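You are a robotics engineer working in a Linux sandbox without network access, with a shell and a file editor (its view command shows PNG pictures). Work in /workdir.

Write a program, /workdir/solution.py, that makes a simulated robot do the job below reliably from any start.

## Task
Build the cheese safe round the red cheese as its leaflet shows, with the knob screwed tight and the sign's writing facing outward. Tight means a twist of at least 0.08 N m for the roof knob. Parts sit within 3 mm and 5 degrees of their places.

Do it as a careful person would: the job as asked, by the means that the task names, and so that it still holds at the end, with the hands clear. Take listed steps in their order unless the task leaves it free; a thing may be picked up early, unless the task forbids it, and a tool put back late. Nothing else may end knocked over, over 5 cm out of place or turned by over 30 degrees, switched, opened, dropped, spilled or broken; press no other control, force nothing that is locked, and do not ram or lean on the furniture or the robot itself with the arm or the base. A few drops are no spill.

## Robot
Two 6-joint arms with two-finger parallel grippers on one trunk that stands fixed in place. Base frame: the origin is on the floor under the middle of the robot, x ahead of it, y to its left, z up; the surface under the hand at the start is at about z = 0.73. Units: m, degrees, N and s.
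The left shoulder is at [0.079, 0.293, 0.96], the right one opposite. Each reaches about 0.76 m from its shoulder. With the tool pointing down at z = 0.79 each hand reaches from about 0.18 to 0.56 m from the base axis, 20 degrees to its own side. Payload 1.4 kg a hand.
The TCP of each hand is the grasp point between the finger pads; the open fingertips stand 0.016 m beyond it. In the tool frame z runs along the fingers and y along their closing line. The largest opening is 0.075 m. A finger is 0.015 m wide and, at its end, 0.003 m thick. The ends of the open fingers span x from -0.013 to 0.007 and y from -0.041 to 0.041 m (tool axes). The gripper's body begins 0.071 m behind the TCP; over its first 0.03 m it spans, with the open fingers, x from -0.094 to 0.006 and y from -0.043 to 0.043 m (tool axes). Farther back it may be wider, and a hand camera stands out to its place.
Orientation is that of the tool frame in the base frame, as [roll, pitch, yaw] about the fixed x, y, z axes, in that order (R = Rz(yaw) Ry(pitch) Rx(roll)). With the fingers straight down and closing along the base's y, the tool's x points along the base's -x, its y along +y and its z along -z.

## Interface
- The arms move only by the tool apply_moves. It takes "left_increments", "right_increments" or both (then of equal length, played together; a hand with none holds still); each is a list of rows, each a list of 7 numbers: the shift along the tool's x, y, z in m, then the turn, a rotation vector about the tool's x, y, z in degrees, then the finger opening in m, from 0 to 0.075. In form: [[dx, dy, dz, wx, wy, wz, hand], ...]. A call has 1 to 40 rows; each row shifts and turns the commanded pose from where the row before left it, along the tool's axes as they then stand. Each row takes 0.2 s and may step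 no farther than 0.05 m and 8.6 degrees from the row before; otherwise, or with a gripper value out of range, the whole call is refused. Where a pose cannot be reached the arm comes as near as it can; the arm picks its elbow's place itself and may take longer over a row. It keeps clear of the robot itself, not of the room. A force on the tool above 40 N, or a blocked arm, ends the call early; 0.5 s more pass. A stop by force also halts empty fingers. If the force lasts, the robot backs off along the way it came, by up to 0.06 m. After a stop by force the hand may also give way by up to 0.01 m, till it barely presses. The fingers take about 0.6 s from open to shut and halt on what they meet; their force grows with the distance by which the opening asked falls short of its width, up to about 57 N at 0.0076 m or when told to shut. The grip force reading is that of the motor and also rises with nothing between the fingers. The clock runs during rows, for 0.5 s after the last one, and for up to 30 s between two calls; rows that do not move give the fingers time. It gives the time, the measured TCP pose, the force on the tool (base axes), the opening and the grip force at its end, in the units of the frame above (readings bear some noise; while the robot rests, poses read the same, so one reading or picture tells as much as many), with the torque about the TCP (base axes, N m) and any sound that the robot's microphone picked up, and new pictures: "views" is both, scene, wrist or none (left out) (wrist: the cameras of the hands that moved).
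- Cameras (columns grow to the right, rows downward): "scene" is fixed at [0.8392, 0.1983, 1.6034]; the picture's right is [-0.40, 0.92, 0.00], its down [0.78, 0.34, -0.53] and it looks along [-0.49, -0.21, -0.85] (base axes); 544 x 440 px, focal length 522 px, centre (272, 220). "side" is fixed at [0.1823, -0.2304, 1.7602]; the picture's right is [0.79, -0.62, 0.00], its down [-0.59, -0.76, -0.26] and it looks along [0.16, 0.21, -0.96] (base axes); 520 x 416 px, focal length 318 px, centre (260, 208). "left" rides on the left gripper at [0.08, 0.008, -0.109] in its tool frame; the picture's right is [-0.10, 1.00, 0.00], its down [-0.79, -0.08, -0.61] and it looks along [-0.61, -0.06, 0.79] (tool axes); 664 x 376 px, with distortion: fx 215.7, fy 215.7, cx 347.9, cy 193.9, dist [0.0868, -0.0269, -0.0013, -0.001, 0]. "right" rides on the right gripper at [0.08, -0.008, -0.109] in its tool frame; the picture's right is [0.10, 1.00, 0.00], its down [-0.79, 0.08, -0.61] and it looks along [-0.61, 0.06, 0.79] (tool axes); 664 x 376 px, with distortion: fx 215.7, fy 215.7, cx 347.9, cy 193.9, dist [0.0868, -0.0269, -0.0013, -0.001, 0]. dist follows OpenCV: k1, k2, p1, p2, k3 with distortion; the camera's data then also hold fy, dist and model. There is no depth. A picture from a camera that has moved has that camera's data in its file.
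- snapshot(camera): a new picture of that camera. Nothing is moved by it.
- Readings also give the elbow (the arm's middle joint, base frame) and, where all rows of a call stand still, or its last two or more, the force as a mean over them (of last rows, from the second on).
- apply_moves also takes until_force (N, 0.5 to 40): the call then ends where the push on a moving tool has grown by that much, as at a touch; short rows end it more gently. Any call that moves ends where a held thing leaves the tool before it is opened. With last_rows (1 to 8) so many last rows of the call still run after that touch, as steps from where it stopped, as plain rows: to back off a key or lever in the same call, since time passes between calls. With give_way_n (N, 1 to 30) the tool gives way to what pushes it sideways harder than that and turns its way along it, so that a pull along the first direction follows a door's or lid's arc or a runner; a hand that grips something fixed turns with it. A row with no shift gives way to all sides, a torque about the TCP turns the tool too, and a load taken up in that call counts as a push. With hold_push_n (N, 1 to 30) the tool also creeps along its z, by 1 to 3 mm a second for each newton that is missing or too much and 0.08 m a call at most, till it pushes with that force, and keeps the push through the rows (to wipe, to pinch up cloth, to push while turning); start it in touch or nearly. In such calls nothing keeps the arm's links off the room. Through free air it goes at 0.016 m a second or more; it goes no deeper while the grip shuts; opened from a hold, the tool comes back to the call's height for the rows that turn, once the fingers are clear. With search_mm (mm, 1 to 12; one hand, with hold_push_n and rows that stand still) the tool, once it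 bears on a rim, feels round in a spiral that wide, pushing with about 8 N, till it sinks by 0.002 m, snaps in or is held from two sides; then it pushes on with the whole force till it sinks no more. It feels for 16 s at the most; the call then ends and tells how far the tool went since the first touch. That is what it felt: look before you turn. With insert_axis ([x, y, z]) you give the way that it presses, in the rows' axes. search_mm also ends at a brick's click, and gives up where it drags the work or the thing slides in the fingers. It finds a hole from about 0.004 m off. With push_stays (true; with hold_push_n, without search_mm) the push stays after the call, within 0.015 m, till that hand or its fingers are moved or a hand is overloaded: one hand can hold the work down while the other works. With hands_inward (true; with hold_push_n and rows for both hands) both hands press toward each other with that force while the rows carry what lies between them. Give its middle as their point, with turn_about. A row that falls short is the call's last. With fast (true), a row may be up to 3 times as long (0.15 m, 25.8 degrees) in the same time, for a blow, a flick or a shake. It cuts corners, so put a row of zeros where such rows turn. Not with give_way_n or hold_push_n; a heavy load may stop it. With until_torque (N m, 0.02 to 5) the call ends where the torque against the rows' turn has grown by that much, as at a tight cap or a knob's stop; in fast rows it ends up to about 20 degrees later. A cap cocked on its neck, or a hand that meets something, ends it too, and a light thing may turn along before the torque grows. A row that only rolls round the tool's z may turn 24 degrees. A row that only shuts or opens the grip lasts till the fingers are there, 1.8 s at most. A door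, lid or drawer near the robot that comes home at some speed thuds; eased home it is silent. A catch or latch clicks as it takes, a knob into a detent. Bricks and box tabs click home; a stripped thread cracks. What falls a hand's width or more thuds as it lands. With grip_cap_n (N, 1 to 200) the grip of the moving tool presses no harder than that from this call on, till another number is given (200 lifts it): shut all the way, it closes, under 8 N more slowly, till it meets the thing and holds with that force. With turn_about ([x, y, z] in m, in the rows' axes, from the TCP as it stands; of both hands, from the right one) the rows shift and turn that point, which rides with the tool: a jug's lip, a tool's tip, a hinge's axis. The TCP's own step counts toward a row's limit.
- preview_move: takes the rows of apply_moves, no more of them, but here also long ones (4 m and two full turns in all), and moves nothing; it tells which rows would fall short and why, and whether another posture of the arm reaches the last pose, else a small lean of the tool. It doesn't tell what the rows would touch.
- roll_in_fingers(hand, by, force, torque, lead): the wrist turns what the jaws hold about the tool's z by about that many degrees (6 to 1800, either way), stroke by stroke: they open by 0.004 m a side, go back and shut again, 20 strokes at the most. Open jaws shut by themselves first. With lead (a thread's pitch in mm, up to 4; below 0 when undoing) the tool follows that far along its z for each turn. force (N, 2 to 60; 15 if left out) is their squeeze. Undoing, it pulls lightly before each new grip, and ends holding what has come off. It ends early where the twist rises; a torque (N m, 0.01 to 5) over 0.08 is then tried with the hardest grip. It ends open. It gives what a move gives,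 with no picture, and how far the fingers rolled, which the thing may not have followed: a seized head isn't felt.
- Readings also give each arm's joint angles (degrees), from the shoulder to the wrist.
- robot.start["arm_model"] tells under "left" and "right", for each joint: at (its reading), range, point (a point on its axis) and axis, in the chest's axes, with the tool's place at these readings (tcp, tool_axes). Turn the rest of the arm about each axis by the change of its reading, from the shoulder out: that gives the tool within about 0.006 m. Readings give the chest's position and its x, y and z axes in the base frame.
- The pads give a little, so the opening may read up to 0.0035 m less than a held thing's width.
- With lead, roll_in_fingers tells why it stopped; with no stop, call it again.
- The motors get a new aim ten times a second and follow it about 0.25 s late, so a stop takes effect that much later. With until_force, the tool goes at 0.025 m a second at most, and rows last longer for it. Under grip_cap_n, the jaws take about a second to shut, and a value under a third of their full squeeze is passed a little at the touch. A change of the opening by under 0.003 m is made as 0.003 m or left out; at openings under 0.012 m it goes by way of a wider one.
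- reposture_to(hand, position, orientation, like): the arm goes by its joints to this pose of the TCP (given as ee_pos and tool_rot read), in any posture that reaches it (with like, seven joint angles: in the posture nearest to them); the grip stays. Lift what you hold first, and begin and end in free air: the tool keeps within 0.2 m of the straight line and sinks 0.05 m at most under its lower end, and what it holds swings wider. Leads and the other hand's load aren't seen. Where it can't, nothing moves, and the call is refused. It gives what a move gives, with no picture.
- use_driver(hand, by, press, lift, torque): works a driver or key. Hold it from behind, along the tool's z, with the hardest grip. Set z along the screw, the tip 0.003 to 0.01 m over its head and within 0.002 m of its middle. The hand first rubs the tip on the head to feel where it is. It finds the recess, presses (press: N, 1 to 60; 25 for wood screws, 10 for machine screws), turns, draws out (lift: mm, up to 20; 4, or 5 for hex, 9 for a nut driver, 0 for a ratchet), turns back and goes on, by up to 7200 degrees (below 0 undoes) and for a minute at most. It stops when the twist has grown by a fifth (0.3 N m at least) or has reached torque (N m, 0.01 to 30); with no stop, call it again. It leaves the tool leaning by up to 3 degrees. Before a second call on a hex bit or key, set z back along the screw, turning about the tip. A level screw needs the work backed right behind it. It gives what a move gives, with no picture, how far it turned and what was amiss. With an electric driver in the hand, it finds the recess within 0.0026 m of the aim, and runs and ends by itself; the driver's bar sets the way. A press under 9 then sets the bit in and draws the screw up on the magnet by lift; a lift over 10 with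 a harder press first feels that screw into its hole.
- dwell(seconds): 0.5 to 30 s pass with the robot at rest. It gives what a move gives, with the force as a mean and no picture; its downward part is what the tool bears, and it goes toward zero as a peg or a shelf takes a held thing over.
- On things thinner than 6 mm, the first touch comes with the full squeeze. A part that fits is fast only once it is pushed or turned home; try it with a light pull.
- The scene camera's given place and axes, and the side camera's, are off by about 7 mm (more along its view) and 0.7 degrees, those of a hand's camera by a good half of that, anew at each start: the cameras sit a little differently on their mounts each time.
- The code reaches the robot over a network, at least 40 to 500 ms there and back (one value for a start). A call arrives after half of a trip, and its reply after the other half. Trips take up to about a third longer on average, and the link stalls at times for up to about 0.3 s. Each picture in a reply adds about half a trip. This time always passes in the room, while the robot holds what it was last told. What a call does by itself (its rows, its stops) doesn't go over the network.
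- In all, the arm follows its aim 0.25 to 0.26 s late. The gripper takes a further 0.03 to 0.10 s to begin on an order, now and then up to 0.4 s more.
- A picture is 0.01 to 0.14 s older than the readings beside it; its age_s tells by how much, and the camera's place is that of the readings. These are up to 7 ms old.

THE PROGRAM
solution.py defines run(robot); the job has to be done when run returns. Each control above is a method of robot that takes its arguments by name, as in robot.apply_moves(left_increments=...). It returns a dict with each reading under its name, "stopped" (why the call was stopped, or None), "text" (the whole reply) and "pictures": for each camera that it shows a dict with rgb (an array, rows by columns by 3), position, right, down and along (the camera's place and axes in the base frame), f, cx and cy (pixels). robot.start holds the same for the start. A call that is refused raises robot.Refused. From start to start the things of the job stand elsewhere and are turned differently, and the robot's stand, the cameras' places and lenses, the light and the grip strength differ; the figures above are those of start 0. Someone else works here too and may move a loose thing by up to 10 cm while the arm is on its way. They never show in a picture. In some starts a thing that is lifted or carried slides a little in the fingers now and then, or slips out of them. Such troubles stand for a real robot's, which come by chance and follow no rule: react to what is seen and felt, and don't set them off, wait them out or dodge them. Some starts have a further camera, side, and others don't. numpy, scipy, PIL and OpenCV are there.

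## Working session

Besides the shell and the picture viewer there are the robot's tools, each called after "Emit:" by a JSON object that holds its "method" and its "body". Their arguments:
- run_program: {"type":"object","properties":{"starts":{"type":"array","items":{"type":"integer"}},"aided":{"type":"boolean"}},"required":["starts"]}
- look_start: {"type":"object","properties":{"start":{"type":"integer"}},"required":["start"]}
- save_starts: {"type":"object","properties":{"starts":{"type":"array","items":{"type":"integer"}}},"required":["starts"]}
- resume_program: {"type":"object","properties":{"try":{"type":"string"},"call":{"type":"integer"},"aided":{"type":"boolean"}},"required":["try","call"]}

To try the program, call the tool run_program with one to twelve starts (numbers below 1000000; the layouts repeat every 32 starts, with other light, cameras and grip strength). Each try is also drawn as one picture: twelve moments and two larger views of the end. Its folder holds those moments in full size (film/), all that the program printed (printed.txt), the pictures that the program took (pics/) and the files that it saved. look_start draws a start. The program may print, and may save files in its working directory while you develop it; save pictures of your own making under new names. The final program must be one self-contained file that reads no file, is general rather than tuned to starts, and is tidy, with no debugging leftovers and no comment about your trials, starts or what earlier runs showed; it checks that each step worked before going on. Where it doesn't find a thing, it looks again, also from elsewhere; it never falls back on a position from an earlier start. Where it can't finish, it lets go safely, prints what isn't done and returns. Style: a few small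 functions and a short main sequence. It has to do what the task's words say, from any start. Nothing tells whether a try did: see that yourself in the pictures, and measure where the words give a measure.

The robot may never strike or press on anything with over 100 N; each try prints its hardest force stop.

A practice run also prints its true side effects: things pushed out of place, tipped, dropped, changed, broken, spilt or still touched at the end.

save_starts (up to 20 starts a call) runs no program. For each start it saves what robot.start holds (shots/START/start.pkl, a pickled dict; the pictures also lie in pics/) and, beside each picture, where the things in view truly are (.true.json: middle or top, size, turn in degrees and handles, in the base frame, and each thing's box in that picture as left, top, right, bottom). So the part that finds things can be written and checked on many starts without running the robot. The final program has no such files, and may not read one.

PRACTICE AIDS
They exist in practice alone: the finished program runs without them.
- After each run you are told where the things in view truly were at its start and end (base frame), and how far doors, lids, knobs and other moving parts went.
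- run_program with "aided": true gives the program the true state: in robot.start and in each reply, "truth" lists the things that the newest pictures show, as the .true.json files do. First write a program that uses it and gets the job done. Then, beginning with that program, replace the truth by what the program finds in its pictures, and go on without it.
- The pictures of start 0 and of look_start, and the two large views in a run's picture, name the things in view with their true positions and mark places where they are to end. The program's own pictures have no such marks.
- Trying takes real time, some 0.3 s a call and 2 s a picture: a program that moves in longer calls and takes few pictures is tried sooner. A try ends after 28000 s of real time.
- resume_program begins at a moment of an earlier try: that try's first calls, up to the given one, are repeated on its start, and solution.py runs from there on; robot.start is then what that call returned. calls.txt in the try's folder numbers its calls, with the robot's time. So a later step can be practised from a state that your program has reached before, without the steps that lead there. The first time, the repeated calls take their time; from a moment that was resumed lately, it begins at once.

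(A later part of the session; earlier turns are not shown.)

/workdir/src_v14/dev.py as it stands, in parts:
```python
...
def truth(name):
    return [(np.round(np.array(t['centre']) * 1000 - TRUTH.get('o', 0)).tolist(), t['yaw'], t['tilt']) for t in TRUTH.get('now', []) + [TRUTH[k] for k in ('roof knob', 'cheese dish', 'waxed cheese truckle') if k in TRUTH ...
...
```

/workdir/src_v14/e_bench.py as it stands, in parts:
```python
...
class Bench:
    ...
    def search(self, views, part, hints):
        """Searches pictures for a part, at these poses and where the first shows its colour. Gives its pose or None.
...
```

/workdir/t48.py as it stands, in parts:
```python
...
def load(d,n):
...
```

View /workdir/runs/054_start156/film.png

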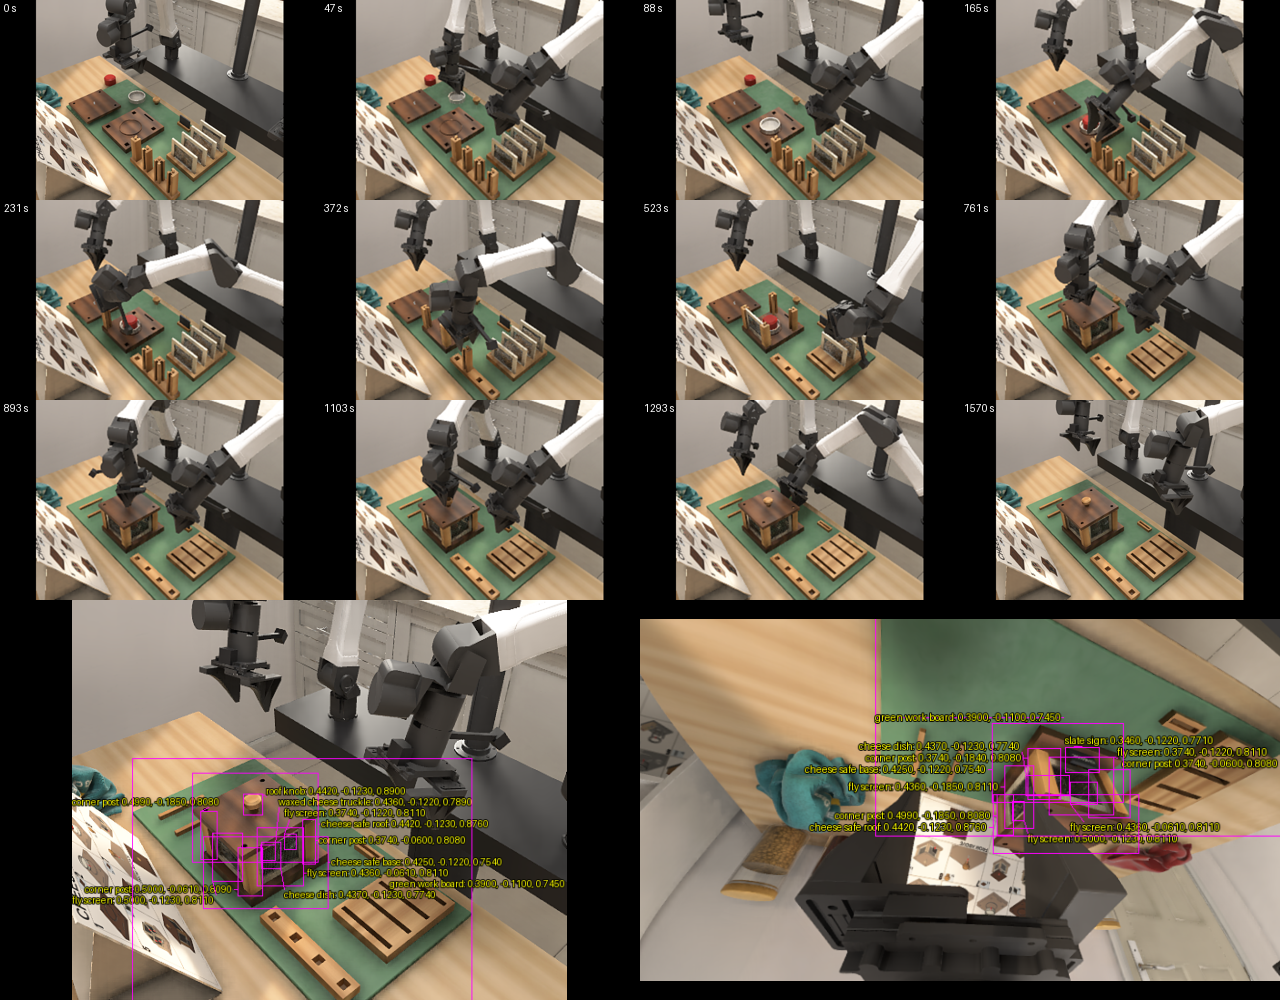

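```bash
cd /workdir && python3 - <<'E'
import pickle,numpy as np
np.set_printoptions(precision=1,suppress=True)
last=None
for n,ts in pickle.load(open('runs/054_start156/truth.pkl','rb')):
    if n<98: continue
    row=[(nm.split()[-1],c.round().tolist(),y,t) for nm,c,y,t in ts if nm in('cheese safe roof','slate sign','cheese safe base')]
    if row!=last: print(n,row)
    last=row
E
awk '/===== sign/,/trouble/' runs/054_start156/dev.log | cut -c1-200 | grep -v "fit [0-9]* \(look\|watch\|refit:base\)" | tail -125
```

```text
98 [('roof', [0.0, 0.0, 141.0], -90.0, 0), ('sign', [-175.0, 117.0, 35.0], -90.0, 0), ('base', [-10.0, 0.0, 24.0], -90.0, 0)]
116 [('roof', [0.0, 0.0, 141.0], -91.0, 0), ('sign', [-175.0, 117.0, 35.0], -90.0, 0), ('base', [-10.0, 0.0, 24.0], -90.0, 0)]
127 [('roof', [0.0, 0.0, 141.0], -91.0, 0), ('sign', [-177.0, 120.0, 65.0], -90.0, 2), ('base', [-10.0, 0.0, 24.0], -90.0, 0)]
128 [('roof', [0.0, 0.0, 141.0], -91.0, 0), ('sign', [-33.0, 252.0, 74.0], -90.0, 2), ('base', [-10.0, 0.0, 24.0], -90.0, 0)]
130 [('roof', [0.0, 0.0, 141.0], -91.0, 0), ('sign', [-31.0, 252.0, 36.0], -90.0, 0), ('base', [-10.0, 0.0, 24.0], -90.0, 0)]
134 [('roof', [0.0, 0.0, 141.0], -91.0, 0), ('sign', [-31.0, 251.0, 36.0], -90.0, 0), ('base', [-10.0, 0.0, 24.0], -90.0, 0)]
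135 [('roof', [0.0, 0.0, 141.0], -91.0, 0), ('sign', [-33.0, 253.0, 66.0], -90.0, 1), ('base', [-10.0, 0.0, 24.0], -90.0, 0)]
136 [('roof', [0.0, 0.0, 141.0], -91.0, 0), ('sign', [-89.0, -1.0, 78.0], -90.0, 0), ('base', [-10.0, 0.0, 24.0], -90.0, 0)]
138 [('roof', [0.0, 0.0, 141.0], -91.0, 0), ('sign', [-93.0, 10.0, 65.0], -90.0, 3), ('base', [-10.0, 0.0, 24.0], -90.0, 0)]
140 [('roof', [0.0, 0.0, 141.0], -91.0, 0), ('sign', [-30.0, 254.0, 73.0], -90.0, 1), ('base', [-10.0, 0.0, 24.0], -90.0, 0)]
142 [('roof', [0.0, 0.0, 141.0], -91.0, 0), ('sign', [-31.0, 254.0, 36.0], -91.0, 0), ('base', [-10.0, 0.0, 24.0], -90.0, 0)]
147 [('roof', [0.0, 0.0, 141.0], -91.0, 0), ('sign', [-34.0, 256.0, 67.0], -91.0, 1), ('base', [-10.0, 0.0, 24.0], -90.0, 0)]
148 [('roof', [1.0, 0.0, 142.0], -91.0, 0), ('sign', [-87.0, 9.0, 77.0], -94.0, 0), ('base', [-10.0, 0.0, 24.0], -90.0, 0)]
150 [('roof', [3.0, -1.0, 142.0], -91.0, 0), ('sign', [-88.0, 7.0, 75.0], -93.0, 3), ('base', [-10.0, 0.0, 24.0], -90.0, 0)]
152 [('roof', [3.0, -1.0, 142.0], -91.0, 1), ('sign', [-89.0, 0.0, 41.0], -90.0, 0), ('base', [-10.0, 0.0, 24.0], -90.0, 0)]
[602] left 6 rows  tool [-39.67 253.    87.08] lag [-2.3   1.71 -3.57] F [ 0.3  0.2 -2.8] w 51.0 t 1232.0
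[603] left 1 rows {'views': 'wrist'} tool [-39.56 253.08  86.97] lag [-2.2   1.71 -3.67] F [-0.3  0.1 -1.8] w 51.0 t 1232.8
[603] picture 135 left
[603]    follow 135 sign m 0.88 [ 0.54 -0.96  0.23  0.01 -0.12 -0.1 ] true-believed [ 0.6  0.  -1. ] yaw -90.0 tilt 1 0.88/73 0.60/77 0.45/82 0.63/48
[603] travel left spare 0.0 27
[604] left 27 rows  tool [-94.97  -0.65 105.1 ] lag [-1.81 -0.59  3.93] F [-0.7  0.1  1.2] w 51.0 t 1244.5
[605] left 1 rows  tool [-95.73  -0.29 102.05] lag [-1.03  0.66  1.96] F [ 0.3 -0.2  0.6] w 51.0 t 1245.4
[606] left 9 rows  tool [-94.94  -0.13  98.97] lag [-0.22  0.75 -1.18] F [ 0.6 -3.8 -0.1] w 51.0 t 1247.8
[607] left 1 rows {'views': 'wrist'} tool [-95.42  -0.42  98.97] lag [-0.81  0.44 -1.27] F [-0.9  1.4 -1.2] w 51.0 t 1248.6
[607] picture 136 left
[608] right 1 rows {'views': 'wrist'} tool [ -38.23 -226.53  160.78] lag [ 0.63 -0.46  1.02] F [ 0.4  0.3 -0.3] w 0.0 t 1251.2
[608] picture 137 right
[608]    follow 136 sign m 0.72 [ 0.52 -0.23 -0.3   0.01 -0.16  0.22] true-believed [-0.9  0.5 -0.8] yaw -90.0 tilt 0 0.72/104 0.72/104 0.49/87 0.30/128 0.72/104 0.72/104
[609] left 14 rows  tool [-95.24   5.23  93.3 ] lag [ 0.01 -1.22  3.05] F [ 0.1 -0.7  0.4] w 51.0 t 1256.1
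[609]    step [ 0.81 -1.94 16.49 -0.24 -0.19 -0.2 ] level 12
[610] left 2 rows  tool [-96.1    7.5   87.58] lag [-0.33 -0.14  2.23] F [ 0.3 -0.6  1. ] w 51.0 t 1257.1
[610]    step [-0.06  0.43 10.76 -0.11 -0.19 -0.13] level 7
[611] left 2 rows  tool [-96.46   8.05  82.14] lag [-0.68  0.76  1.77] F [-0.7  0.3  1.1] w 51.0 t 1258.1
[611]    step [-0.49  1.02  5.31 -0.05 -0.09 -0.14] level 2
[612] left 2 rows  tool [-96.69   8.67  76.82] lag [-1.34  2.06  1.34] F [-0.1  1.8  0.9] w 51.0 t 1259.2
[612]    step [-0.74  1.83 -0.01  0.19 -0.07 -0.11] level -3
[613] left 2 rows  tool [-94.85   5.98  77.07] lag [ 0.51 -0.54  6.8 ] F [-0.5  0.2  1.6] w 51.0 t 1260.2
[613]    step [ 1.35 -1.27  0.29 -0.34 -0.41 -0.12] level -8
[613] sink [ 1.35 -1.27  0.29 -0.34 -0.41 -0.12] level -8 true-believed [-0.5  0.3 -0.3] yaw -90.0 tilt 1
[613] rim -0.3
[614] left 16 rows  tool [-95.56  -1.61  84.45] lag [-0.31 -0.93  0.82] F [-0.5  1.3  0.5] w 51.0 t 1264.1
[614]    step [ 0.44 -1.8   7.34 -0.27 -0.11 -0.11] level 5
[615] left 2 rows  tool [-96.3   -1.03  80.18] lag [-0.77 -1.54  1.55] F [ 1.3 -3.9 -0.3] w 51.0 t 1265.2
[615]    step [-0.29 -1.26  3.07 -0.34 -0.13 -0.08] level 0
[616] left 2 rows  tool [-95.67   0.15  75.5 ] lag [-0.41 -1.23  1.93] F [-0.4 -0.6  1.5] w 51.0 t 1266.2
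[616]    step [ 0.33 -0.13 -1.61 -0.41 -0.13 -0.05] level -5
[617] left 2 rows  tool [-96.     0.22  71.26] lag [-0.67 -1.14  2.64] F [-1.5 -0.3  2.3] w 51.0 t 1267.3
[617]    step [ 0.08  0.09 -5.84 -0.21 -0.22 -0.01] level -10
[618] left 2 rows  tool [-96.22  -0.08  65.16] lag [-0.96 -1.38  2.52] F [-0.1 -0.6  1.2] w 51.0 t 1268.3
[618]    step [ -0.14  -0.27 -11.94  -0.28  -0.23  -0.09] level -16
[619] left 3 rows  tool [-95.67  -0.22  60.85] lag [-0.36 -1.45  7.21] F [-0.6  0.4  2.9] w 51.0 t 1269.6
[619]    step [  0.49  -0.45 -16.23  -0.34  -0.33  -0.07] level -25
[620] left 2 rows  tool [-95.02   0.07  60.25] lag [ 0.34 -1.03 13.67] F [-2.1  1.5  4.8] w 51.0 t 1270.6
[620]    step [  1.43  -0.02 -16.79  -0.13  -0.72  -0.16] level -32
[620] sink [  1.43  -0.02 -16.79  -0.13  -0.72  -0.16] level -32 true-believed [-1.4 -0.9  0.8] yaw -90.0 tilt 1
[621]    !! apply_moves None ["left hand out of reach, approached as far as the arm can: row 6 (row 6: the arm would meet the robot's body; short by 0.003 m and 0.0 degrees)"]
[621]    !! stopped at [-95.43  -0.1   60.17] F [-0.2 -1.8  3.6]
[622] left 6 rows  tool [-99.5   10.65  80.4 ] lag [ -4.15  10.9  -21.03] F [ 0.1 -0.1 -1.9] w 51.0 t 1274.3
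[623] left 9 rows  tool [-98.37   9.28  85.61] lag [ -2.94   9.59 -15.77] F [-1.2  1.5 -0.5] w 51.0 t 1276.8
[624] left 1 rows {'views': 'wrist'} tool [-98.37   9.29  85.73] lag [-0.69  0.65 -1.39] F [ 0.1  0.9 -0.9] w 51.0 t 1277.6
[624] picture 138 left
[625] right 1 rows {'views': 'wrist'} tool [ -38.07 -226.66  160.8 ] lag [ 0.63 -0.46  1.02] F [0.5 0.  0. ] w 0.0 t 1279.9
[625] picture 139 right
[625]    follow 138 sign m 0.54 [-0.1  -0.03  0.31  0.03  0.05  0.14] true-believed [-0.7  0.8 -0.6] yaw -90.0 tilt 3 0.54/93 0.54/101 0.52/63 0.51/60 0.53/94 0.43/88
[626] left 14 rows  tool [-97.76   5.43  93.49] lag [-2.59 -0.91  3.12] F [ 0.7 -0.4  1. ] w 51.0 t 1284.7
[626]    step [-1.91 -1.6  16.66 -0.12  0.11  0.01] level 12
[627] left 2 rows  tool [-96.32   6.04  88.49] lag [-2.49 -1.41  3.16] F [-0.3 -1.9  1.4] w 51.0 t 1285.7
[627]    step [-0.47 -1.07 11.66 -0.24  0.11  0.17] level 7
[628] left 2 rows  tool [-96.06   7.46  81.88] lag [-2.59 -0.71  1.56] F [-0.1  0.5  1. ] w 51.0 t 1286.8
[628]    step [-0.21  0.24  5.05 -0.37  0.11  0.12] level 2
[629] left 2 rows  tool [-95.79   6.55  77.66] lag [-2.4  -1.41  2.33] F [-0.3  0.4  0.7] w 51.0 t 1287.8
[629]    step [ 0.07 -0.71  0.84 -0.43  0.1   0.15] level -3
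[630] left 2 rows  tool [-95.15   6.46  77.04] lag [-1.76 -1.41  6.79] F [ 0.  -0.5  2.6] w 51.0 t 1288.8
[630]    step [ 0.86 -0.83  0.24 -0.48 -0.1   0.16] level -8
[630] sink [ 0.86 -0.83  0.24 -0.48 -0.1   0.16] level -8 true-believed [-2.  -1.2 -0.2] yaw -90.0 tilt 1
[630] rim -0.2
[631] left 16 rows  tool [-94.91  -4.34  85.1 ] lag [-1.8  -2.3   1.48] F [0.1 0.4 0.5] w 51.0 t 1292.7
[631]    step [-1.21 -3.1   8.02 -0.22  0.2   0.31] level 5
[632] left 2 rows  tool [-94.56  -2.89  80.7 ] lag [-2.31 -2.89  2.17] F [ 0.9 -3.3 -0.4] w 51.0 t 1293.7
[632]    step [-0.78 -1.73  3.64 -0.34  0.09  0.35] level 0
[633] left 2 rows  tool [-93.24  -1.95  77.17] lag [-1.52 -3.2   3.6 ] F [-0.3 -0.7 -0.3] w 51.0 t 1294.8
[633]    step [ 0.61 -0.9   0.12 -0.47 -0.01  0.29] level -5
[634] left 2 rows  tool [-93.31  -2.25  76.86] lag [-1.57 -3.39  8.37] F [-0.7 -1.8  3.3] w 51.0 t 1295.8
[634]    step [ 0.63 -1.23 -0.18 -0.52 -0.12  0.31] level -10
[634] sink [ 0.63 -1.23 -0.18 -0.52 -0.12  0.31] level -10 true-believed [-1.8 -1.5  0.2] yaw -90.0 tilt 1
[635] left 11 rows  tool [-93.81  -2.71  76.77] lag [ 6.61 -8.02 16.95] F [ 0.8 -4.1  3.1] w 51.0 t 1298.6
[635] press [-0.04 -1.6  -0.12 -0.35  0.11  0.05]
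[635] tried 15.7 true-believed [-1.3 -1.   0.3] yaw -90.0 tilt 0
[636] left 17 rows  tool [-95.53   2.8   87.08] lag [0.52 0.99 3.52] F [-1.   0.4  1.3] w 51.0 t 1302.7
[636]    step [ 1.09 -0.01 10.03 -0.36  0.01  0.05] level 5
[637] left 2 rows  tool [-96.37   3.2   81.71] lag [0.38 1.38 3.12] F [-0.4 -1.4 -0.5] w 51.0 t 1303.7
[637]    step [ 0.16  0.46  4.64 -0.24  0.13 -0.09] level 0
[638] left 2 rows  tool [-95.92   3.45  77.2 ] lag [0.98 2.08 3.68] F [-0.2  1.   1.1] w 51.0 t 1304.8
[638]    step [ 0.69  0.71  0.15 -0.24  0.03 -0.09] level -5
[639] left 2 rows  tool [-95.99   3.26  77.1 ] lag [0.94 1.87 8.51] F [-0.3  1.2  2.1] w 51.0 t 1305.8
[639]    step [ 0.7   0.49  0.06 -0.29 -0.09  0.03] level -10
[639] sink [ 0.7   0.49  0.06 -0.29 -0.09  0.03] level -10 true-believed [-0.2 -0.  -0. ] yaw -90.0 tilt 0
[640] left 11 rows  tool [-95.12   3.94  76.54] lag [ 8.11 -5.24 16.33] F [ 0.  -2.2  3.6] w 51.0 t 1308.7
[640] press [ 1.54  1.13 -0.57 -0.25 -0.04 -0.6 ]
[640] tried 15.5 true-believed [-1.  -0.6  0.5] yaw -91.0 tilt 0
[641] left 17 rows  tool [-92.86  -0.24  85.39] lag [3.82 3.21 1.81] F [0.1 0.4 0.6] w 51.0 t 1312.8
[641]    step [ 4.54  2.1   8.36 -0.4  -0.19  0.07] level 5
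[642] left 2 rows  tool [-94.48  -0.72  79.84] lag [4.39 4.19 1.23] F [0.9 1.2 0.8] w 51.0 t 1313.8
[642]    step [ 2.77  1.76  2.79 -0.23  0.02  0.12] level 0
[643] left 2 rows  tool [-94.41  -1.2   77.32] lag [6.38 5.08 3.73] F [0.1 0.1 2.5] w 51.0 t 1314.8
[643]    step [ 3.07  1.3   0.3  -0.2  -0.29  0.1 ] level -5
[644] left 2 rows  tool [-94.63  -2.01  76.88] lag [6.21 4.28 8.33] F [-0.4  0.8  2.1] w 51.0 t 1315.8
[644]    step [ 3.17  0.47 -0.08 -0.23 -0.71  0.19] level -10
[644] sink [ 3.17  0.47 -0.08 -0.23 -0.71  0.19] level -10 true-believed [0.3 0.2 0.1] yaw -90.0 tilt 1
[645] left 11 rows  tool [-93.13  -0.69  76.29] lag [10.69 -4.68 16.33] F [-0.9  0.4  4.4] w 51.0 t 1318.7
[645] press [ 4.33  1.84 -0.65 -0.1  -0.25 -0.25]
[645] tried 15.3 true-believed [-1.1 -1.1  0.7] yaw -90.0 tilt 1
[646] left 17 rows  tool [-89.58   3.69  86.9 ] lag [2.89 3.53 3.34] F [ 0.8 -0.5  1.6] w 51.0 t 1322.8
[646]    step [ 3.56  2.21  9.87 -0.61 -0.17  0.03] level 5
[647] left 2 rows  tool [-90.71   4.64  79.03] lag [3.82 6.01 0.33] F [-0.4  2.5  0.5] w 51.0 t 1323.8
[647]    step [ 2.26  3.55  1.97 -0.13  0.05  0.17] level 0
[648] left 2 rows  tool [-91.42   3.37  76.99] lag [4.79 6.9  3.33] F [-0.2  2.1  1.1] w 51.0 t 1324.8
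[648]    step [ 1.71  2.2  -0.05 -0.23 -0.17  0.2 ] level -5
[649] left 2 rows  tool [-91.47   3.16  76.58] lag [4.68 6.8  7.91] F [-0.9  1.1  3.5] w 51.0 t 1325.9
[649]    step [ 1.89  2.06 -0.41 -0.15 -0.47  0.26] level -10
[649] sink [ 1.89  2.06 -0.41 -0.15 -0.47  0.26] level -10 true-believed [0.2 1.  0.4] yaw -90.0 tilt 1
[650] left 11 rows  tool [-89.67   4.27  76.6 ] lag [10.04 -3.35 16.98] F [ 0.1 -1.4  3.9] w 51.0 t 1328.8
[650] press [ 3.44  3.25 -0.03  0.   -0.13  0.01]
[650] tried 15.6 true-believed [-0.5 -1.1  0.5] yaw -90.0 tilt 0
[651] left 17 rows  tool [-93.97   4.54  85.7 ] lag [4.46 4.2  2.15] F [-1.8  5.3  0.6] w 51.0 t 1332.8
[651]    step [ 5.15  3.01  8.67 -0.48 -0.2   0.2 ] level 5
[652] left 2 rows  tool [-97.94   3.52  78.38] lag [ 2.63  5.18 -0.27] F [-1.4  3.1  1. ] w 51.0 t 1333.9
[652]    step [ 0.94  2.31  1.31  0.01  0.13 -0.06] level 0
[653] left 2 rows  tool [-96.61   2.4   77.17] lag [3.92 4.18 3.61] F [-0.6  2.4  1.6] w 51.0 t 1334.9
[653]    step [ 2.44  0.87  0.13 -0.42 -0.09 -0.12] level -5
[654] left 2 rows  tool [-95.55   1.27  72.03] lag [4.98 3.08 3.58] F [-0.2 -2.3  0.6] w 51.0 t 1336.0
[654]    step [ 3.59 -0.38 -5.   -0.59 -0.21  0.04] level -10
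[655] left 2 rows  tool [-95.88   0.84  67.13] lag [4.66 2.61 4.11] F [ 0.3 -0.2  1.3] w 51.0 t 1337.0
[655]    step [ 3.25 -0.75 -9.89 -0.53 -0.21  0.02] level -15
[656] left 2 rows  tool [-95.52   1.31  61.22] lag [5.03 3.19 6.19] F [ 0.7 -0.4  2.5] w 51.0 t 1338.0
[656]    step [  3.69  -0.33 -15.79  -0.58  -0.32   0.04] level -23
[657] left 2 rows  tool [-95.04   1.55  60.38] lag [ 5.57  3.6  13.96] F [-2.6  4.4  6.3] w 51.0 t 1339.1
[657]    step [  4.7   -0.   -16.54  -0.47  -1.02  -0.04] level -32
[657] sink [  4.7   -0.   -16.54  -0.47  -1.02  -0.04] level -32 true-believed [-1.4 -1.2  0.6] yaw -90.0 tilt 1
[657] trouble the left arm is at its limits
```

```bash
cd /workdir && awk '/trouble the left/,/===== end/' runs/054_start156/dev.log | cut -c1-170 | grep -E "grip sign|!!|travel|follow|tried|rim|left (6|9|27|2[0-9]) rows|settled" | head -50; echo; grep -H "grip sign" runs/05[24]_start*/dev.log runs/04[78]_start*/dev.log | sed 's/runs.//; s/.dev.log:\[[0-9]*\]//' | awk '{split($1,a,"start"); print a[2]%32, $0}' | sort -n | cut -c1-110
```

```text
[661] left 9 rows  tool [-91.08   6.52  82.74] lag [ 2.85  5.05 -0.73] F [-0.6 -0.1 -0.9] w 51.0 t 1345.4
[661] travel left spare 0.0 26
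[662] left 26 rows  tool [-37.41 255.21  93.92] lag [-0.42  3.87 -3.93] F [-3.1  2.5  2.2] w 51.0 t 1353.2
[664] left 9 rows  tool [-35.85 254.99  93.61] lag [ 1.17  3.7  -3.24] F [-1.1  0.8 -1.2] w 51.0 t 1356.5
[666]    follow 140 sign m 0.92 [-0.33  0.07  0.4   0.05  0.09  0.02] true-believed [-0.1 -0.2 -0.9] yaw -90.0 tilt 1 0.92/71 0.92/70 0.66/50 0.55/80 0.92/71 0.53/74
[671] tried 16.5 true-believed [ 0.2 -1.   0.2] yaw -90.0 tilt 1
[678] tried -1.4 true-believed [ 0.2 -1.   1.1] yaw -90.0 tilt 1
[684] left 9 rows  tool [-30.39 258.28 100.26] lag [ 1.8   2.02 -1.26] F [ 0.8 -0.5  0.4] w 72.0 t 1391.0
[692] grip sign left [-6.  0. 42.] lean 50 head -1 -4 merit 17
[692] travel right spare 0.0 2
[694] travel left spare 0.0 1
[697] left 6 rows  tool [-34.41 254.3   56.41] lag [2.87 0.62 0.9 ] F [ 0.1 -0.3  1.7] w 72.0 t 1413.9
[698] left 9 rows  tool [-36.25 256.19  55.74] lag [1.04 2.57 0.23] F [-1.4  1.3  0. ] w 72.0 t 1416.3
[700] left 9 rows  tool [-35.23 253.58  55.34] lag [ 3.02  1.69 -0.06] F [ 0.4 -0.2  0.1] w 72.0 t 1420.3
[703] left 6 rows  tool [-37.4  256.81  86.32] lag [ 0.56  3.94 -4.31] F [ 0.4 -0.1 -2.3] w 51.0 t 1424.8
[704]    follow 147 sign m 0.93 [ 0.47  0.47 -0.03 -0.12 -0.15  0.14] true-believed [-0.2 -0.3 -0.4] yaw -91.0 tilt 1 0.93/104 0.62/72 0.62/74 0.62/50
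[704] travel left spare 0.0 26
[705] left 26 rows  tool [-89.29   9.07 100.74] lag [0.42 2.48 0.4 ] F [-1.3  3.2  0.2] w 51.0 t 1437.3
[707] left 9 rows  tool [-90.01  10.27  97.34] lag [ 0.69  4.04 -2.02] F [-0.9 -0.5 -0.7] w 51.0 t 1440.5
[709]    follow 148 sign m 0.65 [-0.01 -0.19  0.02 -0.44 -2.83 -0.19] true-believed [-1.3 -1.2 -0.9] yaw -94.0 tilt 0 0.62/108 0.62/107 0.40/96 0.32/105 0.65/110 0.43/101
[715] rim 0.1
[720] tried 16.0 true-believed [ 0.7 -1.1 -0. ] yaw -93.0 tilt 2
[725] tried 16.2 true-believed [ 0.4 -0.5 -0.2] yaw -94.0 tilt 2
[730] tried 15.9 true-believed [ 0.8 -0.3  0.1] yaw -93.0 tilt 2
[735] tried 16.2 true-believed [ 0.6 -1.1 -0.2] yaw -93.0 tilt 3
[740] tried 16.0 true-believed [ 0.5 -0.9  0.1] yaw -93.0 tilt 3
[741] left 6 rows  tool [-89.47   8.66  92.24] lag [-1.3   4.05 -7.37] F [ 0.5 -2.7 -2.4] w 51.0 t 1505.6
[742] left 9 rows  tool [-89.91   8.32  94.99] lag [-1.74  3.77 -4.58] F [-0.7 -0.6  0.4] w 51.0 t 1508.0
[744]    follow 150 sign m 0.68 [ 1.46 -0.13 -0.68 -0.12 -0.29 -0.13] true-believed [-2.4 -1.2 -0.1] yaw -93.0 tilt 3 0.67/110 0.66/111 0.31/121 0.33/105 0.68/108 0.68/10
[749] rim 0.3
[755] tried 15.3 true-believed [-1.2 -0.5  0.7] yaw -91.0 tilt 3
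[760] tried 15.5 true-believed [-1.2 -1.2  0.6] yaw -91.0 tilt 3
[766] tried 2.1 true-believed [-0.9 -0.9 -0. ] yaw -91.0 tilt 3
[772] settled sign 0.6037390367582401 [-0.24 -0.03  0.31 -0.01  0.01 -0.04] true-believed [-2.6 -0.8 -0.3] yaw -90.0 tilt 0
[773] travel left spare 0.0 12
[774] travel right spare 0.0 7

0 047_start1024 grip sign
0 047_start1024 grip sign left [ 0.  0. 38.] lean 50 head -90 -90 merit 25
0 047_start1024 grip sign left [-6.  0. 42.] lean 50 head -0 0 merit 29
0 052_start1152 grip sign
0 052_start1152 grip sign left [ 0.  0. 38.] lean 50 head -90 -90 merit 25
0 052_start1152 grip sign left [-6.  0. 42.] lean 50 head -0 -1 merit 29
1 048_start1057 grip sign left [-6.  0. 42.] lean 50 head -0 -0 merit 27
2 047_start1026 grip sign left [-6.  0. 42.] lean 50 head -0 -0 merit 27
3 047_start1027 grip sign left [-6.  0. 42.] lean 50 head -0 -1 merit 26
4 048_start1060 grip sign left [-6.  0. 42.] lean 50 head -0 -0 merit 30
4 052_start1156 grip sign left [-6.  0. 42.] lean 50 head -0 -1 merit 30
5 052_start1157 grip sign left [-6.  0. 42.] lean 50 head -0 -1 merit 27
7 047_start1031 grip sign left [-6.  0. 42.] lean 50 head -0 -0 merit 27
7 048_start1063 grip sign left [-6.  0. 42.] lean 50 head -0 0 merit 27
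9 048_start1065 grip sign left [-6.  0. 42.] lean 50 head -0 -1 merit 27
9 052_start1161 grip sign left [-7.  0. 42.] lean 55 head -0 -2 merit 30
11 048_start1067 grip sign left [-6.  0. 42.] lean 50 head -0 -0 merit 27
12 048_start1068 grip sign left [-6.  0. 42.] lean 50 head -0 -0 merit 27
13 047_start1037 grip sign
13 047_start1037 grip sign left [ 0.  0. 38.] lean 50 head -90 -90 merit 25
13 047_start1037 grip sign left [-6.  0. 42.] lean 50 head 0 0 merit 30
13 052_start1165 grip sign
13 052_start1165 grip sign left [ 0.  0. 38.] lean 50 head -90 -90 merit 25
13 052_start1165 grip sign left [-6.  0. 42.] lean 50 head 0 -0 merit 29
13 054_start109 grip sign
13 054_start109 grip sign left [ 0.  0. 38.] lean 50 head -90 -90 merit 25
13 054_start109 grip sign left [-6.  0. 42.] lean 50 head 0 -1 merit 29
14 048_start1070 grip sign left [-6.  0. 42.] lean 50 head -0 -0 merit 27
15 048_start1071 grip sign left [-6.  0. 42.] lean 50 head -0 -0 merit 27
15 052_start1167 grip sign left [-7.  0. 41.] lean 60 head -0 -1 merit 30
16 048_start1072 grip sign left [-6.  0. 42.] lean 50 head -0 -1 merit 25
16 052_start1136 grip sign left [-6.  0. 43.] lean 45 head -0 -1 merit 20
16 054_start2000 grip sign left [-6.  0. 42.] lean 50 head -0 -1 merit 21
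17 047_start1041 grip sign left [-6.  0. 42.] lean 50 head -0 0 merit 27
17 054_start2001 grip sign left [-6.  0. 42.] lean 50 head -0 -1 merit 29
18 048_start1074 grip sign
18 048_start1074 grip sign left [ 0.  0. 38.] lean 50 head -90 -90 merit 25
18 048_start1074 grip sign left [-6.  0. 42.] lean 50 head 0 0 merit 29
19 048_start1075 grip sign left [-6.  0. 42.] lean 50 head -0 -0 merit 27
21 052_start1141 grip sign
21 052_start1141 grip sign left [ 0.  0. 38.] lean 30 head -90 -90 merit 23
21 052_start1141 grip sign left [-6.  0. 42.] lean 50 head 1 -1 merit 29
22 052_start1142 grip sign
22 052_start1142 grip sign left [ 0.  0. 38.] lean 50 head -90 -90 merit 25
22 052_start1142 grip sign left [-6.  0. 42.] lean 50 head 1 -2 merit 30
24 047_start1048 grip sign
24 047_start1048 grip sign left [ 0.  0. 38.] lean 50 head -90 -90 merit 25
24 047_start1048 grip sign left [-6.  0. 42.] lean 50 head -0 -1 merit 26
24 052_start1144 grip sign
24 052_start1144 grip sign left [ 0.  0. 38.] lean 50 head -90 -90 merit 25
24 052_start1144 grip sign left [-6.  0. 42.] lean 50 head 0 -0 merit 27
26 047_start1018 grip sign left [-6.  0. 42.] lean 50 head -0 -0 merit 27
26 047_start1050 grip sign left [-6.  0. 42.] lean 50 head -0 -0 merit 26
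27 054_start1019 grip sign left [-6.  0. 42.] lean 50 head -0 -0 merit 27
28 047_start1052 grip sign
28 047_start1052 grip sign left [ 0.  0. 38.] lean 50 head -90 -90 merit 25
28 047_start1052 grip sign right [-6.  0. 42.] lean 50 head 0 -0 merit 23
28 052_start1148 grip sign
28 052_start1148 grip sign left [ 0.  0. 38.] lean 50 head -90 -90 merit 25
28 052_start1148 grip sign left [-6.  0. 42.] lean 50 head 0 -0 merit 18
28 054_start156 grip sign
28 054_start156 grip sign left [ 0.  0. 38.] lean 50 head -90 -90 merit 25
28 054_start156 grip sign left [-6.  0. 42.] lean 50 head -1 -4 merit 17
28 054_start156 grip sign left [-6.  0. 42.] lean 50 head 0 -0 merit 18
30 052_start1150 grip sign left [-7.  0. 42.] lean 55 head -0 -1 merit 30
31 047_start1023 grip sign left [-6.  0. 42.] lean 50 head -0 -1 merit 27
31 047_start1055 grip sign left [-7.  0. 42.] lean 55 head -0 -2 merit 30
```

```bash
cd /workdir && grep -nE "^\[(68[0-9]|69[0-4]|70[5-9]|74[2-4]|77[0-2])\]" runs/054_start156/dev.log | cut -d: -f2- | cut -c1-200
```

```text
[680] left 1 rows  tool [-35.96 255.19  56.09] lag [-0.42  1.08 -0.43] F [-4.5 -0.7  2.6] w 51.0 t 1383.6
[681] left 3 rows  tool [-33.45 256.84  55.77] lag [ 2.08  2.78 -0.73] F [-0.4  0.4  1. ] w 55.1 t 1384.8
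[682] left 3 rows  tool [-32.22 256.33  56.53] lag [3.28 2.28 0.07] F [-1.3 -1.   0.9] w 72.0 t 1386.3
[683] left 8 rows  tool [-30.46 259.66  98.52] lag [ 1.84  3.44 -3.06] F [ 1.  -1.  -0.1] w 72.0 t 1388.5
[684] left 9 rows  tool [-30.39 258.28 100.26] lag [ 1.8   2.02 -1.26] F [ 0.8 -0.5  0.4] w 72.0 t 1391.0
[685] right 1 rows  tool [ -38.05 -227.22  160.72] lag [ 0.09 -0.35 -0.01] F [-1.1  0.2 -0.6] w 0.0 t 1391.8
[686] right 1 rows  tool [ -38.12 -227.28  160.76] lag [-0.01 -0.06  0.07] F [-1.1  0.7 -0.3] w 0.0 t 1392.6
[687] right 3 rows  tool [ -38.17 -227.35  160.8 ] lag [-0.01 -0.16  0.07] F [-0.3  0.2  0.1] w 3.9 t 1394.1
[688] right 3 rows  tool [ -38.12 -226.84  160.93] lag [0.09 0.34 0.17] F [-0.3  0.6  0.1] w 21.1 t 1395.5
[689] right 8 rows  tool [ -39.38 -225.81  202.8 ] lag [-0.89  0.91 -3.17] F [-1.3  1.  -2.2] w 21.1 t 1397.7
[690] right 9 rows  tool [ -39.39 -226.09  205.49] lag [-0.93  0.63 -0.44] F [-0.6  0.6  0.5] w 21.1 t 1400.2
[691] left 1 rows {'views': 'wrist'} tool [-30.48 258.38 100.27] lag [ 1.34  1.71 -1.  ] F [ 1.1 -1.9  0.5] w 72.0 t 1401.0
[691] picture 142 left
[691]    fit 142 look m 0.94 n 213 [ 0.92 -0.46  0.35 -0.08 -0.03  0.03]
[691] base [ 1.82 -0.24  0.02  0.   -0.02 -4.37] [([-10.0, 0.0, 24.0], -90.0, 0)]
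[692] left 1 rows {'views': 'wrist'} tool [-30.8  257.75 100.41] lag [ 1.34  1.71 -1.  ] F [1.  0.3 0.7] w 72.0 t 1406.1
[692] picture 143 left
[692]    fit 143 look m 0.72 n 484 [ 0.48 -0.31  0.12 -0.08 -0.14 -0.05]
[692] search sign merit 1.12 (array([-31.31, 253.97,  13.45]), np.float64(0.2039912282694689), 'true-believed [ 0.2  0.1 -0.4] yaw -91.0 tilt 0')
[692] grip sign left [-6.  0. 42.] lean 50 head -1 -4 merit 17
[692] travel right spare 0.0 2
[693] right 2 rows  tool [ -36.23 -225.55  161.78] lag [ 2.02 -0.37  1.77] F [ 1.2 -1.2  1.4] w 21.1 t 1408.1
[694] right 3 rows  tool [ -36.64 -225.33  159.24] lag [ 1.62 -0.17 -0.83] F [ 0.2 -1.7  0. ] w 0.0 t 1409.9
[694] travel left spare 0.0 1
[705] left 26 rows  tool [-89.29   9.07 100.74] lag [0.42 2.48 0.4 ] F [-1.3  3.2  0.2] w 51.0 t 1437.3
[706] left 1 rows  tool [-89.6    8.98 100.74] lag [1.1  2.86 1.42] F [-0.8  0.3  0.8] w 51.0 t 1438.1
[707] left 9 rows  tool [-90.01  10.27  97.34] lag [ 0.69  4.04 -2.02] F [-0.9 -0.5 -0.7] w 51.0 t 1440.5
[708] left 1 rows {'views': 'wrist'} tool [-90.    10.27  97.44] lag [ 0.41  3.38 -1.84] F [-0.3 -0.4  0.4] w 51.0 t 1441.4
[708] picture 148 left
[708]    fit 148 look m 0.47 n 626 [-1.55  0.87 -0.93 -0.01  0.21  0.18]
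[708]    fit 148 look m 0.51 n 625 [-4.89  1.54  0.62  0.11  0.92  0.24]
[708]    fit 148 refit:base m 0.41 n 649 [ 0.51 -0.18 -0.   -0.    0.    1.  ]
[709] right 1 rows {'views': 'wrist'} tool [ -37.05 -225.42  159.06] lag [ 1.22 -0.27 -1.03] F [-0.1  0.1 -0.4] w 0.0 t 1443.8
[709] picture 149 right
[709]    fit 149 look m 0.56 n 514 [-0.25 -0.88 -1.37 -0.21  0.29 -0.13]
[709]    fit 149 look m 0.57 n 513 [-0.48 -1.5  -1.7  -0.33  0.34 -0.14]
[709]    fit 149 watch m 0.61 n 736 [ 0.17  1.09  0.09  0.13 -0.14  1.5 ]
[709]    follow 148 sign m 0.65 [-0.01 -0.19  0.02 -0.44 -2.83 -0.19] true-believed [-1.3 -1.2 -0.9] yaw -94.0 tilt 0 0.62/108 0.62/107 0.40/96 0.32/105 0.65/110 0.43/101
[742] left 9 rows  tool [-89.91   8.32  94.99] lag [-1.74  3.77 -4.58] F [-0.7 -0.6  0.4] w 51.0 t 1508.0
[743] left 1 rows {'views': 'wrist'} tool [-90.01   8.31  95.09] lag [-1.63  3.16 -3.87] F [-0.8 -0.5  0. ] w 51.0 t 1508.8
[743] picture 150 left
[743]    fit 150 look m 0.49 n 603 [-0.78  0.33 -0.93 -0.07  0.12  0.13]
[743]    fit 150 look m 0.50 n 598 [-4.21  1.39  0.77  0.1   0.88  0.14]
[743]    fit 150 refit:base m 0.50 n 611 [ 1.07 -0.34 -0.   -0.   -0.    1.88]
[744] right 1 rows {'views': 'wrist'} tool [ -36.38 -225.24  158.84] lag [ 1.22 -0.07 -1.13] F [-0.7  0.6 -0.9] w 0.0 t 1511.3
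[744] picture 151 right
[744]    fit 151 look m 0.68 n 508 [-1.   -1.2  -0.62 -0.24  0.22 -0.03]
[744]    fit 151 look m 0.67 n 519 [-3.38 -1.06  0.19 -0.2   0.64 -0.02]
[744]    fit 151 watch m 0.65 n 741 [-0.45  0.5   0.21  0.21 -0.15  0.78]
[744]    follow 150 sign m 0.68 [ 1.46 -0.13 -0.68 -0.12 -0.29 -0.13] true-believed [-2.4 -1.2 -0.1] yaw -93.0 tilt 3 0.67/110 0.66/111 0.31/121 0.33/105 0.68/108 0.68/109
[770] left 8 rows  tool [-89.65   3.9  102.38] lag [ 0.99  2.6  -5.6 ] F [ 0.3  1.3 -2. ] w 72.0 t 1558.5
[771] left 1 rows {'views': 'wrist'} tool [-89.46   3.79 102.88] lag [ 1.19  2.5  -5.1 ] F [ 0.2  0.2 -1.7] w 72.0 t 1559.4
[771] picture 152 left
[771]    fit 152 look m 0.63 n 570 [ 0.17 -0.1  -1.06 -0.19 -0.04  0.1 ]
[771]    fit 152 look m 0.64 n 567 [ 0.17 -0.59 -1.04 -0.29 -0.04  0.11]
[771]    fit 152 refit:base m 0.56 n 581 [-0.63  0.83 -0.   -0.   -0.    1.53]
[772] right 1 rows {'views': 'wrist'} tool [ -36.28 -225.06  159.05] lag [ 1.22 -0.07 -1.03] F [-0.4  0.5  0.5] w 0.0 t 1561.4
[772] picture 153 right
[772]    fit 153 look m 0.67 n 504 [ 0.43 -0.53 -1.3  -0.17 -0.07  0.03]
[772]    fit 153 look m 0.67 n 498 [ 1.07 -1.19 -1.6  -0.3  -0.19  0.02]
[772]    fit 153 watch m 0.63 n 711 [-0.29 -1.01  0.57  0.08 -0.01 -0.42]
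[772]    fit 152 refit:sign m 0.60 n 139 [-0.23 -0.02  0.31 -0.01  0.01 -0.04]
[772] settled sign 0.6037390367582401 [-0.24 -0.03  0.31 -0.01  0.01 -0.04] true-believed [-2.6 -0.8 -0.3] yaw -90.0 tilt 0
[772] ===== writing outward call 772 real 3031
```

```bash
cd /workdir && python3 --version; for f in $(grep -l "out of reach" runs/0[3-5]*/dev.log | tail -12); do echo $f; grep -m1 -B2 -A4 "out of reach" $f | grep -v "fit \|picture" | cut -c1-260; done | head -70; python3 - <<'E'
import re,glob,numpy as np,collections
st=collections.defaultdict(list)
for f in glob.glob('runs/04[78]*/dev.log')+glob.glob('runs/05[24]*/dev.log'):
    step=None;sink=None
    for l in open(f):
        if '=====' in l: step=l.split()[2]
        m=re.search(r'\] sink \[(.*?)\]',l)
        if m: sink=float(m[1].split()[2])
        m=re.search(r'\] tried (\S+) true',l)
        if m and step in('post','sign'):
            d=15 if step=='post' else 16
            st[step].append((d+sink,float(m[1])))
for k,v in st.items():
    v=np.array(v); a=v[v[:,0]<1]; print(k,len(v),len(a),'after-before',np.percentile(a[:,1]-a[:,0],[0,5,50,95,100]).round(1),'max after',a[:,1].max(), 'between',v[(v[:,0]>=1)&(v[:,0]<8)].round(1).tolist()[:25])
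E
```

```text
Python 3.13.15
runs/033_start57/dev.log
[639] twist 0.38 30.099999999999998
[640] left 1 rows  tool [-60.21  73.09 159.22] lag [ 2.6   0.82 -4.94] F [-5.6  3.1  0.2] w 30.1 t 1300.3
[641]    !! apply_moves None ["left hand out of reach, approached as far as the arm can: row 1 (row 1: the arm can't take that pose from this posture; short by 0.0 m and 3.0 degrees)"]
[641]    !! stopped at [-59.54  73.67 159.12] F [0.1 0.  0. ]
[641] trouble the left arm fell short
[642] left 3 rows  tool [-59.57  73.75 159.12] lag [0.  0.1 0. ] F [ 0.3 -0.4 -0.4] w 73.0 t 1303.5
[643] left 8 rows  tool [-62.41  72.66 207.32] lag [-2.78 -1.06  3.26] F [-8.9  5.9 -3. ] w 73.0 t 1305.8
runs/035_start112/dev.log
[678] twist 0.61 30.599999999999998
[679] right 1 rows  tool [-61.2   69.6  161.24] lag [-1.48  0.14 -3.  ] F [-9.1 -5.7  0.5] w 30.6 t 1337.3
[680]    !! apply_moves None ["right hand out of reach, approached as far as the arm can: row 1 (row 1: the arm can't take that pose from this posture; short by 0.0 m and 3.0 degrees)"]
[680]    !! stopped at [-61.35  69.7  161.34] F [2.2 0.5 0.3]
[680] trouble the right arm fell short
[681] left 3 rows  tool [-102.    292.81  161.73] lag [-0.65  0.25  2.19] F [ 0.1 -0.1 -0.2] w 21.0 t 1340.1
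[682] left 8 rows  tool [-103.36  292.74  207.15] lag [-1.03 -0.2   0.46] F [ 5.5 -1.7  0.5] w 21.0 t 1342.3
runs/041_start160/dev.log
[493] grip knob right [-3.  2. 30.] lean 20 head 132 150 merit 25
[493] travel right spare 0.0 23
[494]    !! apply_moves None ["right hand out of reach, approached as far as the arm can: row 23 (row 23: the arm would meet the robot's body; short by 0.006 m and 5.0 degrees)"]
[494]    !! stopped at [-197.41    0.29   78.61] F [0.  0.6 1.1]
[494] trouble the right arm fell short
[495] left 3 rows  tool [-76.69 265.71 160.23] lag [ 0.56 -0.48  0.75] F [-1.  -0.4  0.6] w 3.8 t 952.4
[496] left 3 rows  tool [-76.72 265.79 160.35] lag [ 0.56 -0.38  0.85] F [-0.1 -0.6  0.4] w 21.1 t 953.8
runs/048_start1078/dev.log
[56] hooked 4 [-2.64  0.87  5.1 ]
[56] trouble the fingertip does not go into the socket
[57]    !! apply_moves None ["left hand out of reach, approached as far as the arm can: row 1 (row 1: the arm can't take that pose from this posture; short by 0.0 m and 7.0 degrees)"]
[57]    !! stopped at [-65.61  64.02  50.75] F [-1.5  1.1  0.4]
[58] right 3 rows  tool [ -39.57 -223.7   160.97] lag [0.21 1.25 0.96] F [ 0.3  0.5 -0.1] w 3.9 t 99.6
[59] right 3 rows  tool [ -39.99 -223.32  160.9 ] lag [-0.19  1.65  0.86] F [-1.1 -0.6 -0.4] w 21.0 t 101.0
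[60] right 8 rows  tool [ -41.01 -222.89  202.6 ] lag [-1.06  0.43 -3.38] F [-1.6 -0.2 -1.5] w 21.0 t 103.2
runs/052_start1148/dev.log
[617]    step [  0.7    0.09 -16.43   0.04  -0.4   -0.04] level -26
[617] sink [  0.7    0.09 -16.43   0.04  -0.4   -0.04] level -26 true-believed [ 0.3 -1.3  0.4] yaw -90.0 tilt 0
[618]    !! apply_moves None ["left hand out of reach, approached as far as the arm can: row 8 (row 8: the arm would meet the robot's body; short by 0.004 m and 0.0 degrees)"]
[618]    !! stopped at [-94.9    0.26  59.62] F [ 0.7 -2.   3.6]
[619] left 6 rows  tool [-98.65  11.28  78.7 ] lag [ -4.57  11.32 -22.01] F [-2.1  4.4 -0.6] w 51.0 t 1255.1
[620]    !! apply_moves None ["left hand out of reach, approached as far as the arm can: row 1 (row 1: the arm would meet the robot's body; short by 0.004 m and 0.0 degrees)"]
[620]    !! stopped at [-101.62   10.52   78.21] F [-0.1  4.4 -0.1]
runs/054_start156/dev.log
[620]    step [  1.43  -0.02 -16.79  -0.13  -0.72  -0.16] level -32
[620] sink [  1.43  -0.02 -16.79  -0.13  -0.72  -0.16] level -32 true-believed [-1.4 -0.9  0.8] yaw -90.0 tilt 1
[621]    !! apply_moves None ["left hand out of reach, approached as far as the arm can: row 6 (row 6: the arm would meet the robot's body; short by 0.003 m and 0.0 degrees)"]
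[621]    !! stopped at [-95.43  -0.1   60.17] F [-0.2 -1.8  3.6]
[622] left 6 rows  tool [-99.5   10.65  80.4 ] lag [ -4.15  10.9  -21.03] F [ 0.1 -0.1 -1.9] w 51.0 t 1274.3
[623] left 9 rows  tool [-98.37   9.28  85.61] lag [ -2.94   9.59 -15.77] F [-1.2  1.5 -0.5] w 51.0 t 1276.8
[624] left 1 rows {'views': 'wrist'} tool [-98.37   9.29  85.73] lag [-0.69  0.65 -1.39] F [ 0.1  0.9 -0.9] w 51.0 t 1277.6
post 235 151 after-before [-1.  -0.5 -0.   0.3  1. ] max after 0.4 between [[1.5, 1.3]]
sign 68 51 after-before [-0.5 -0.3  0.1  1.3  1.9] max after 0.4 between []
```

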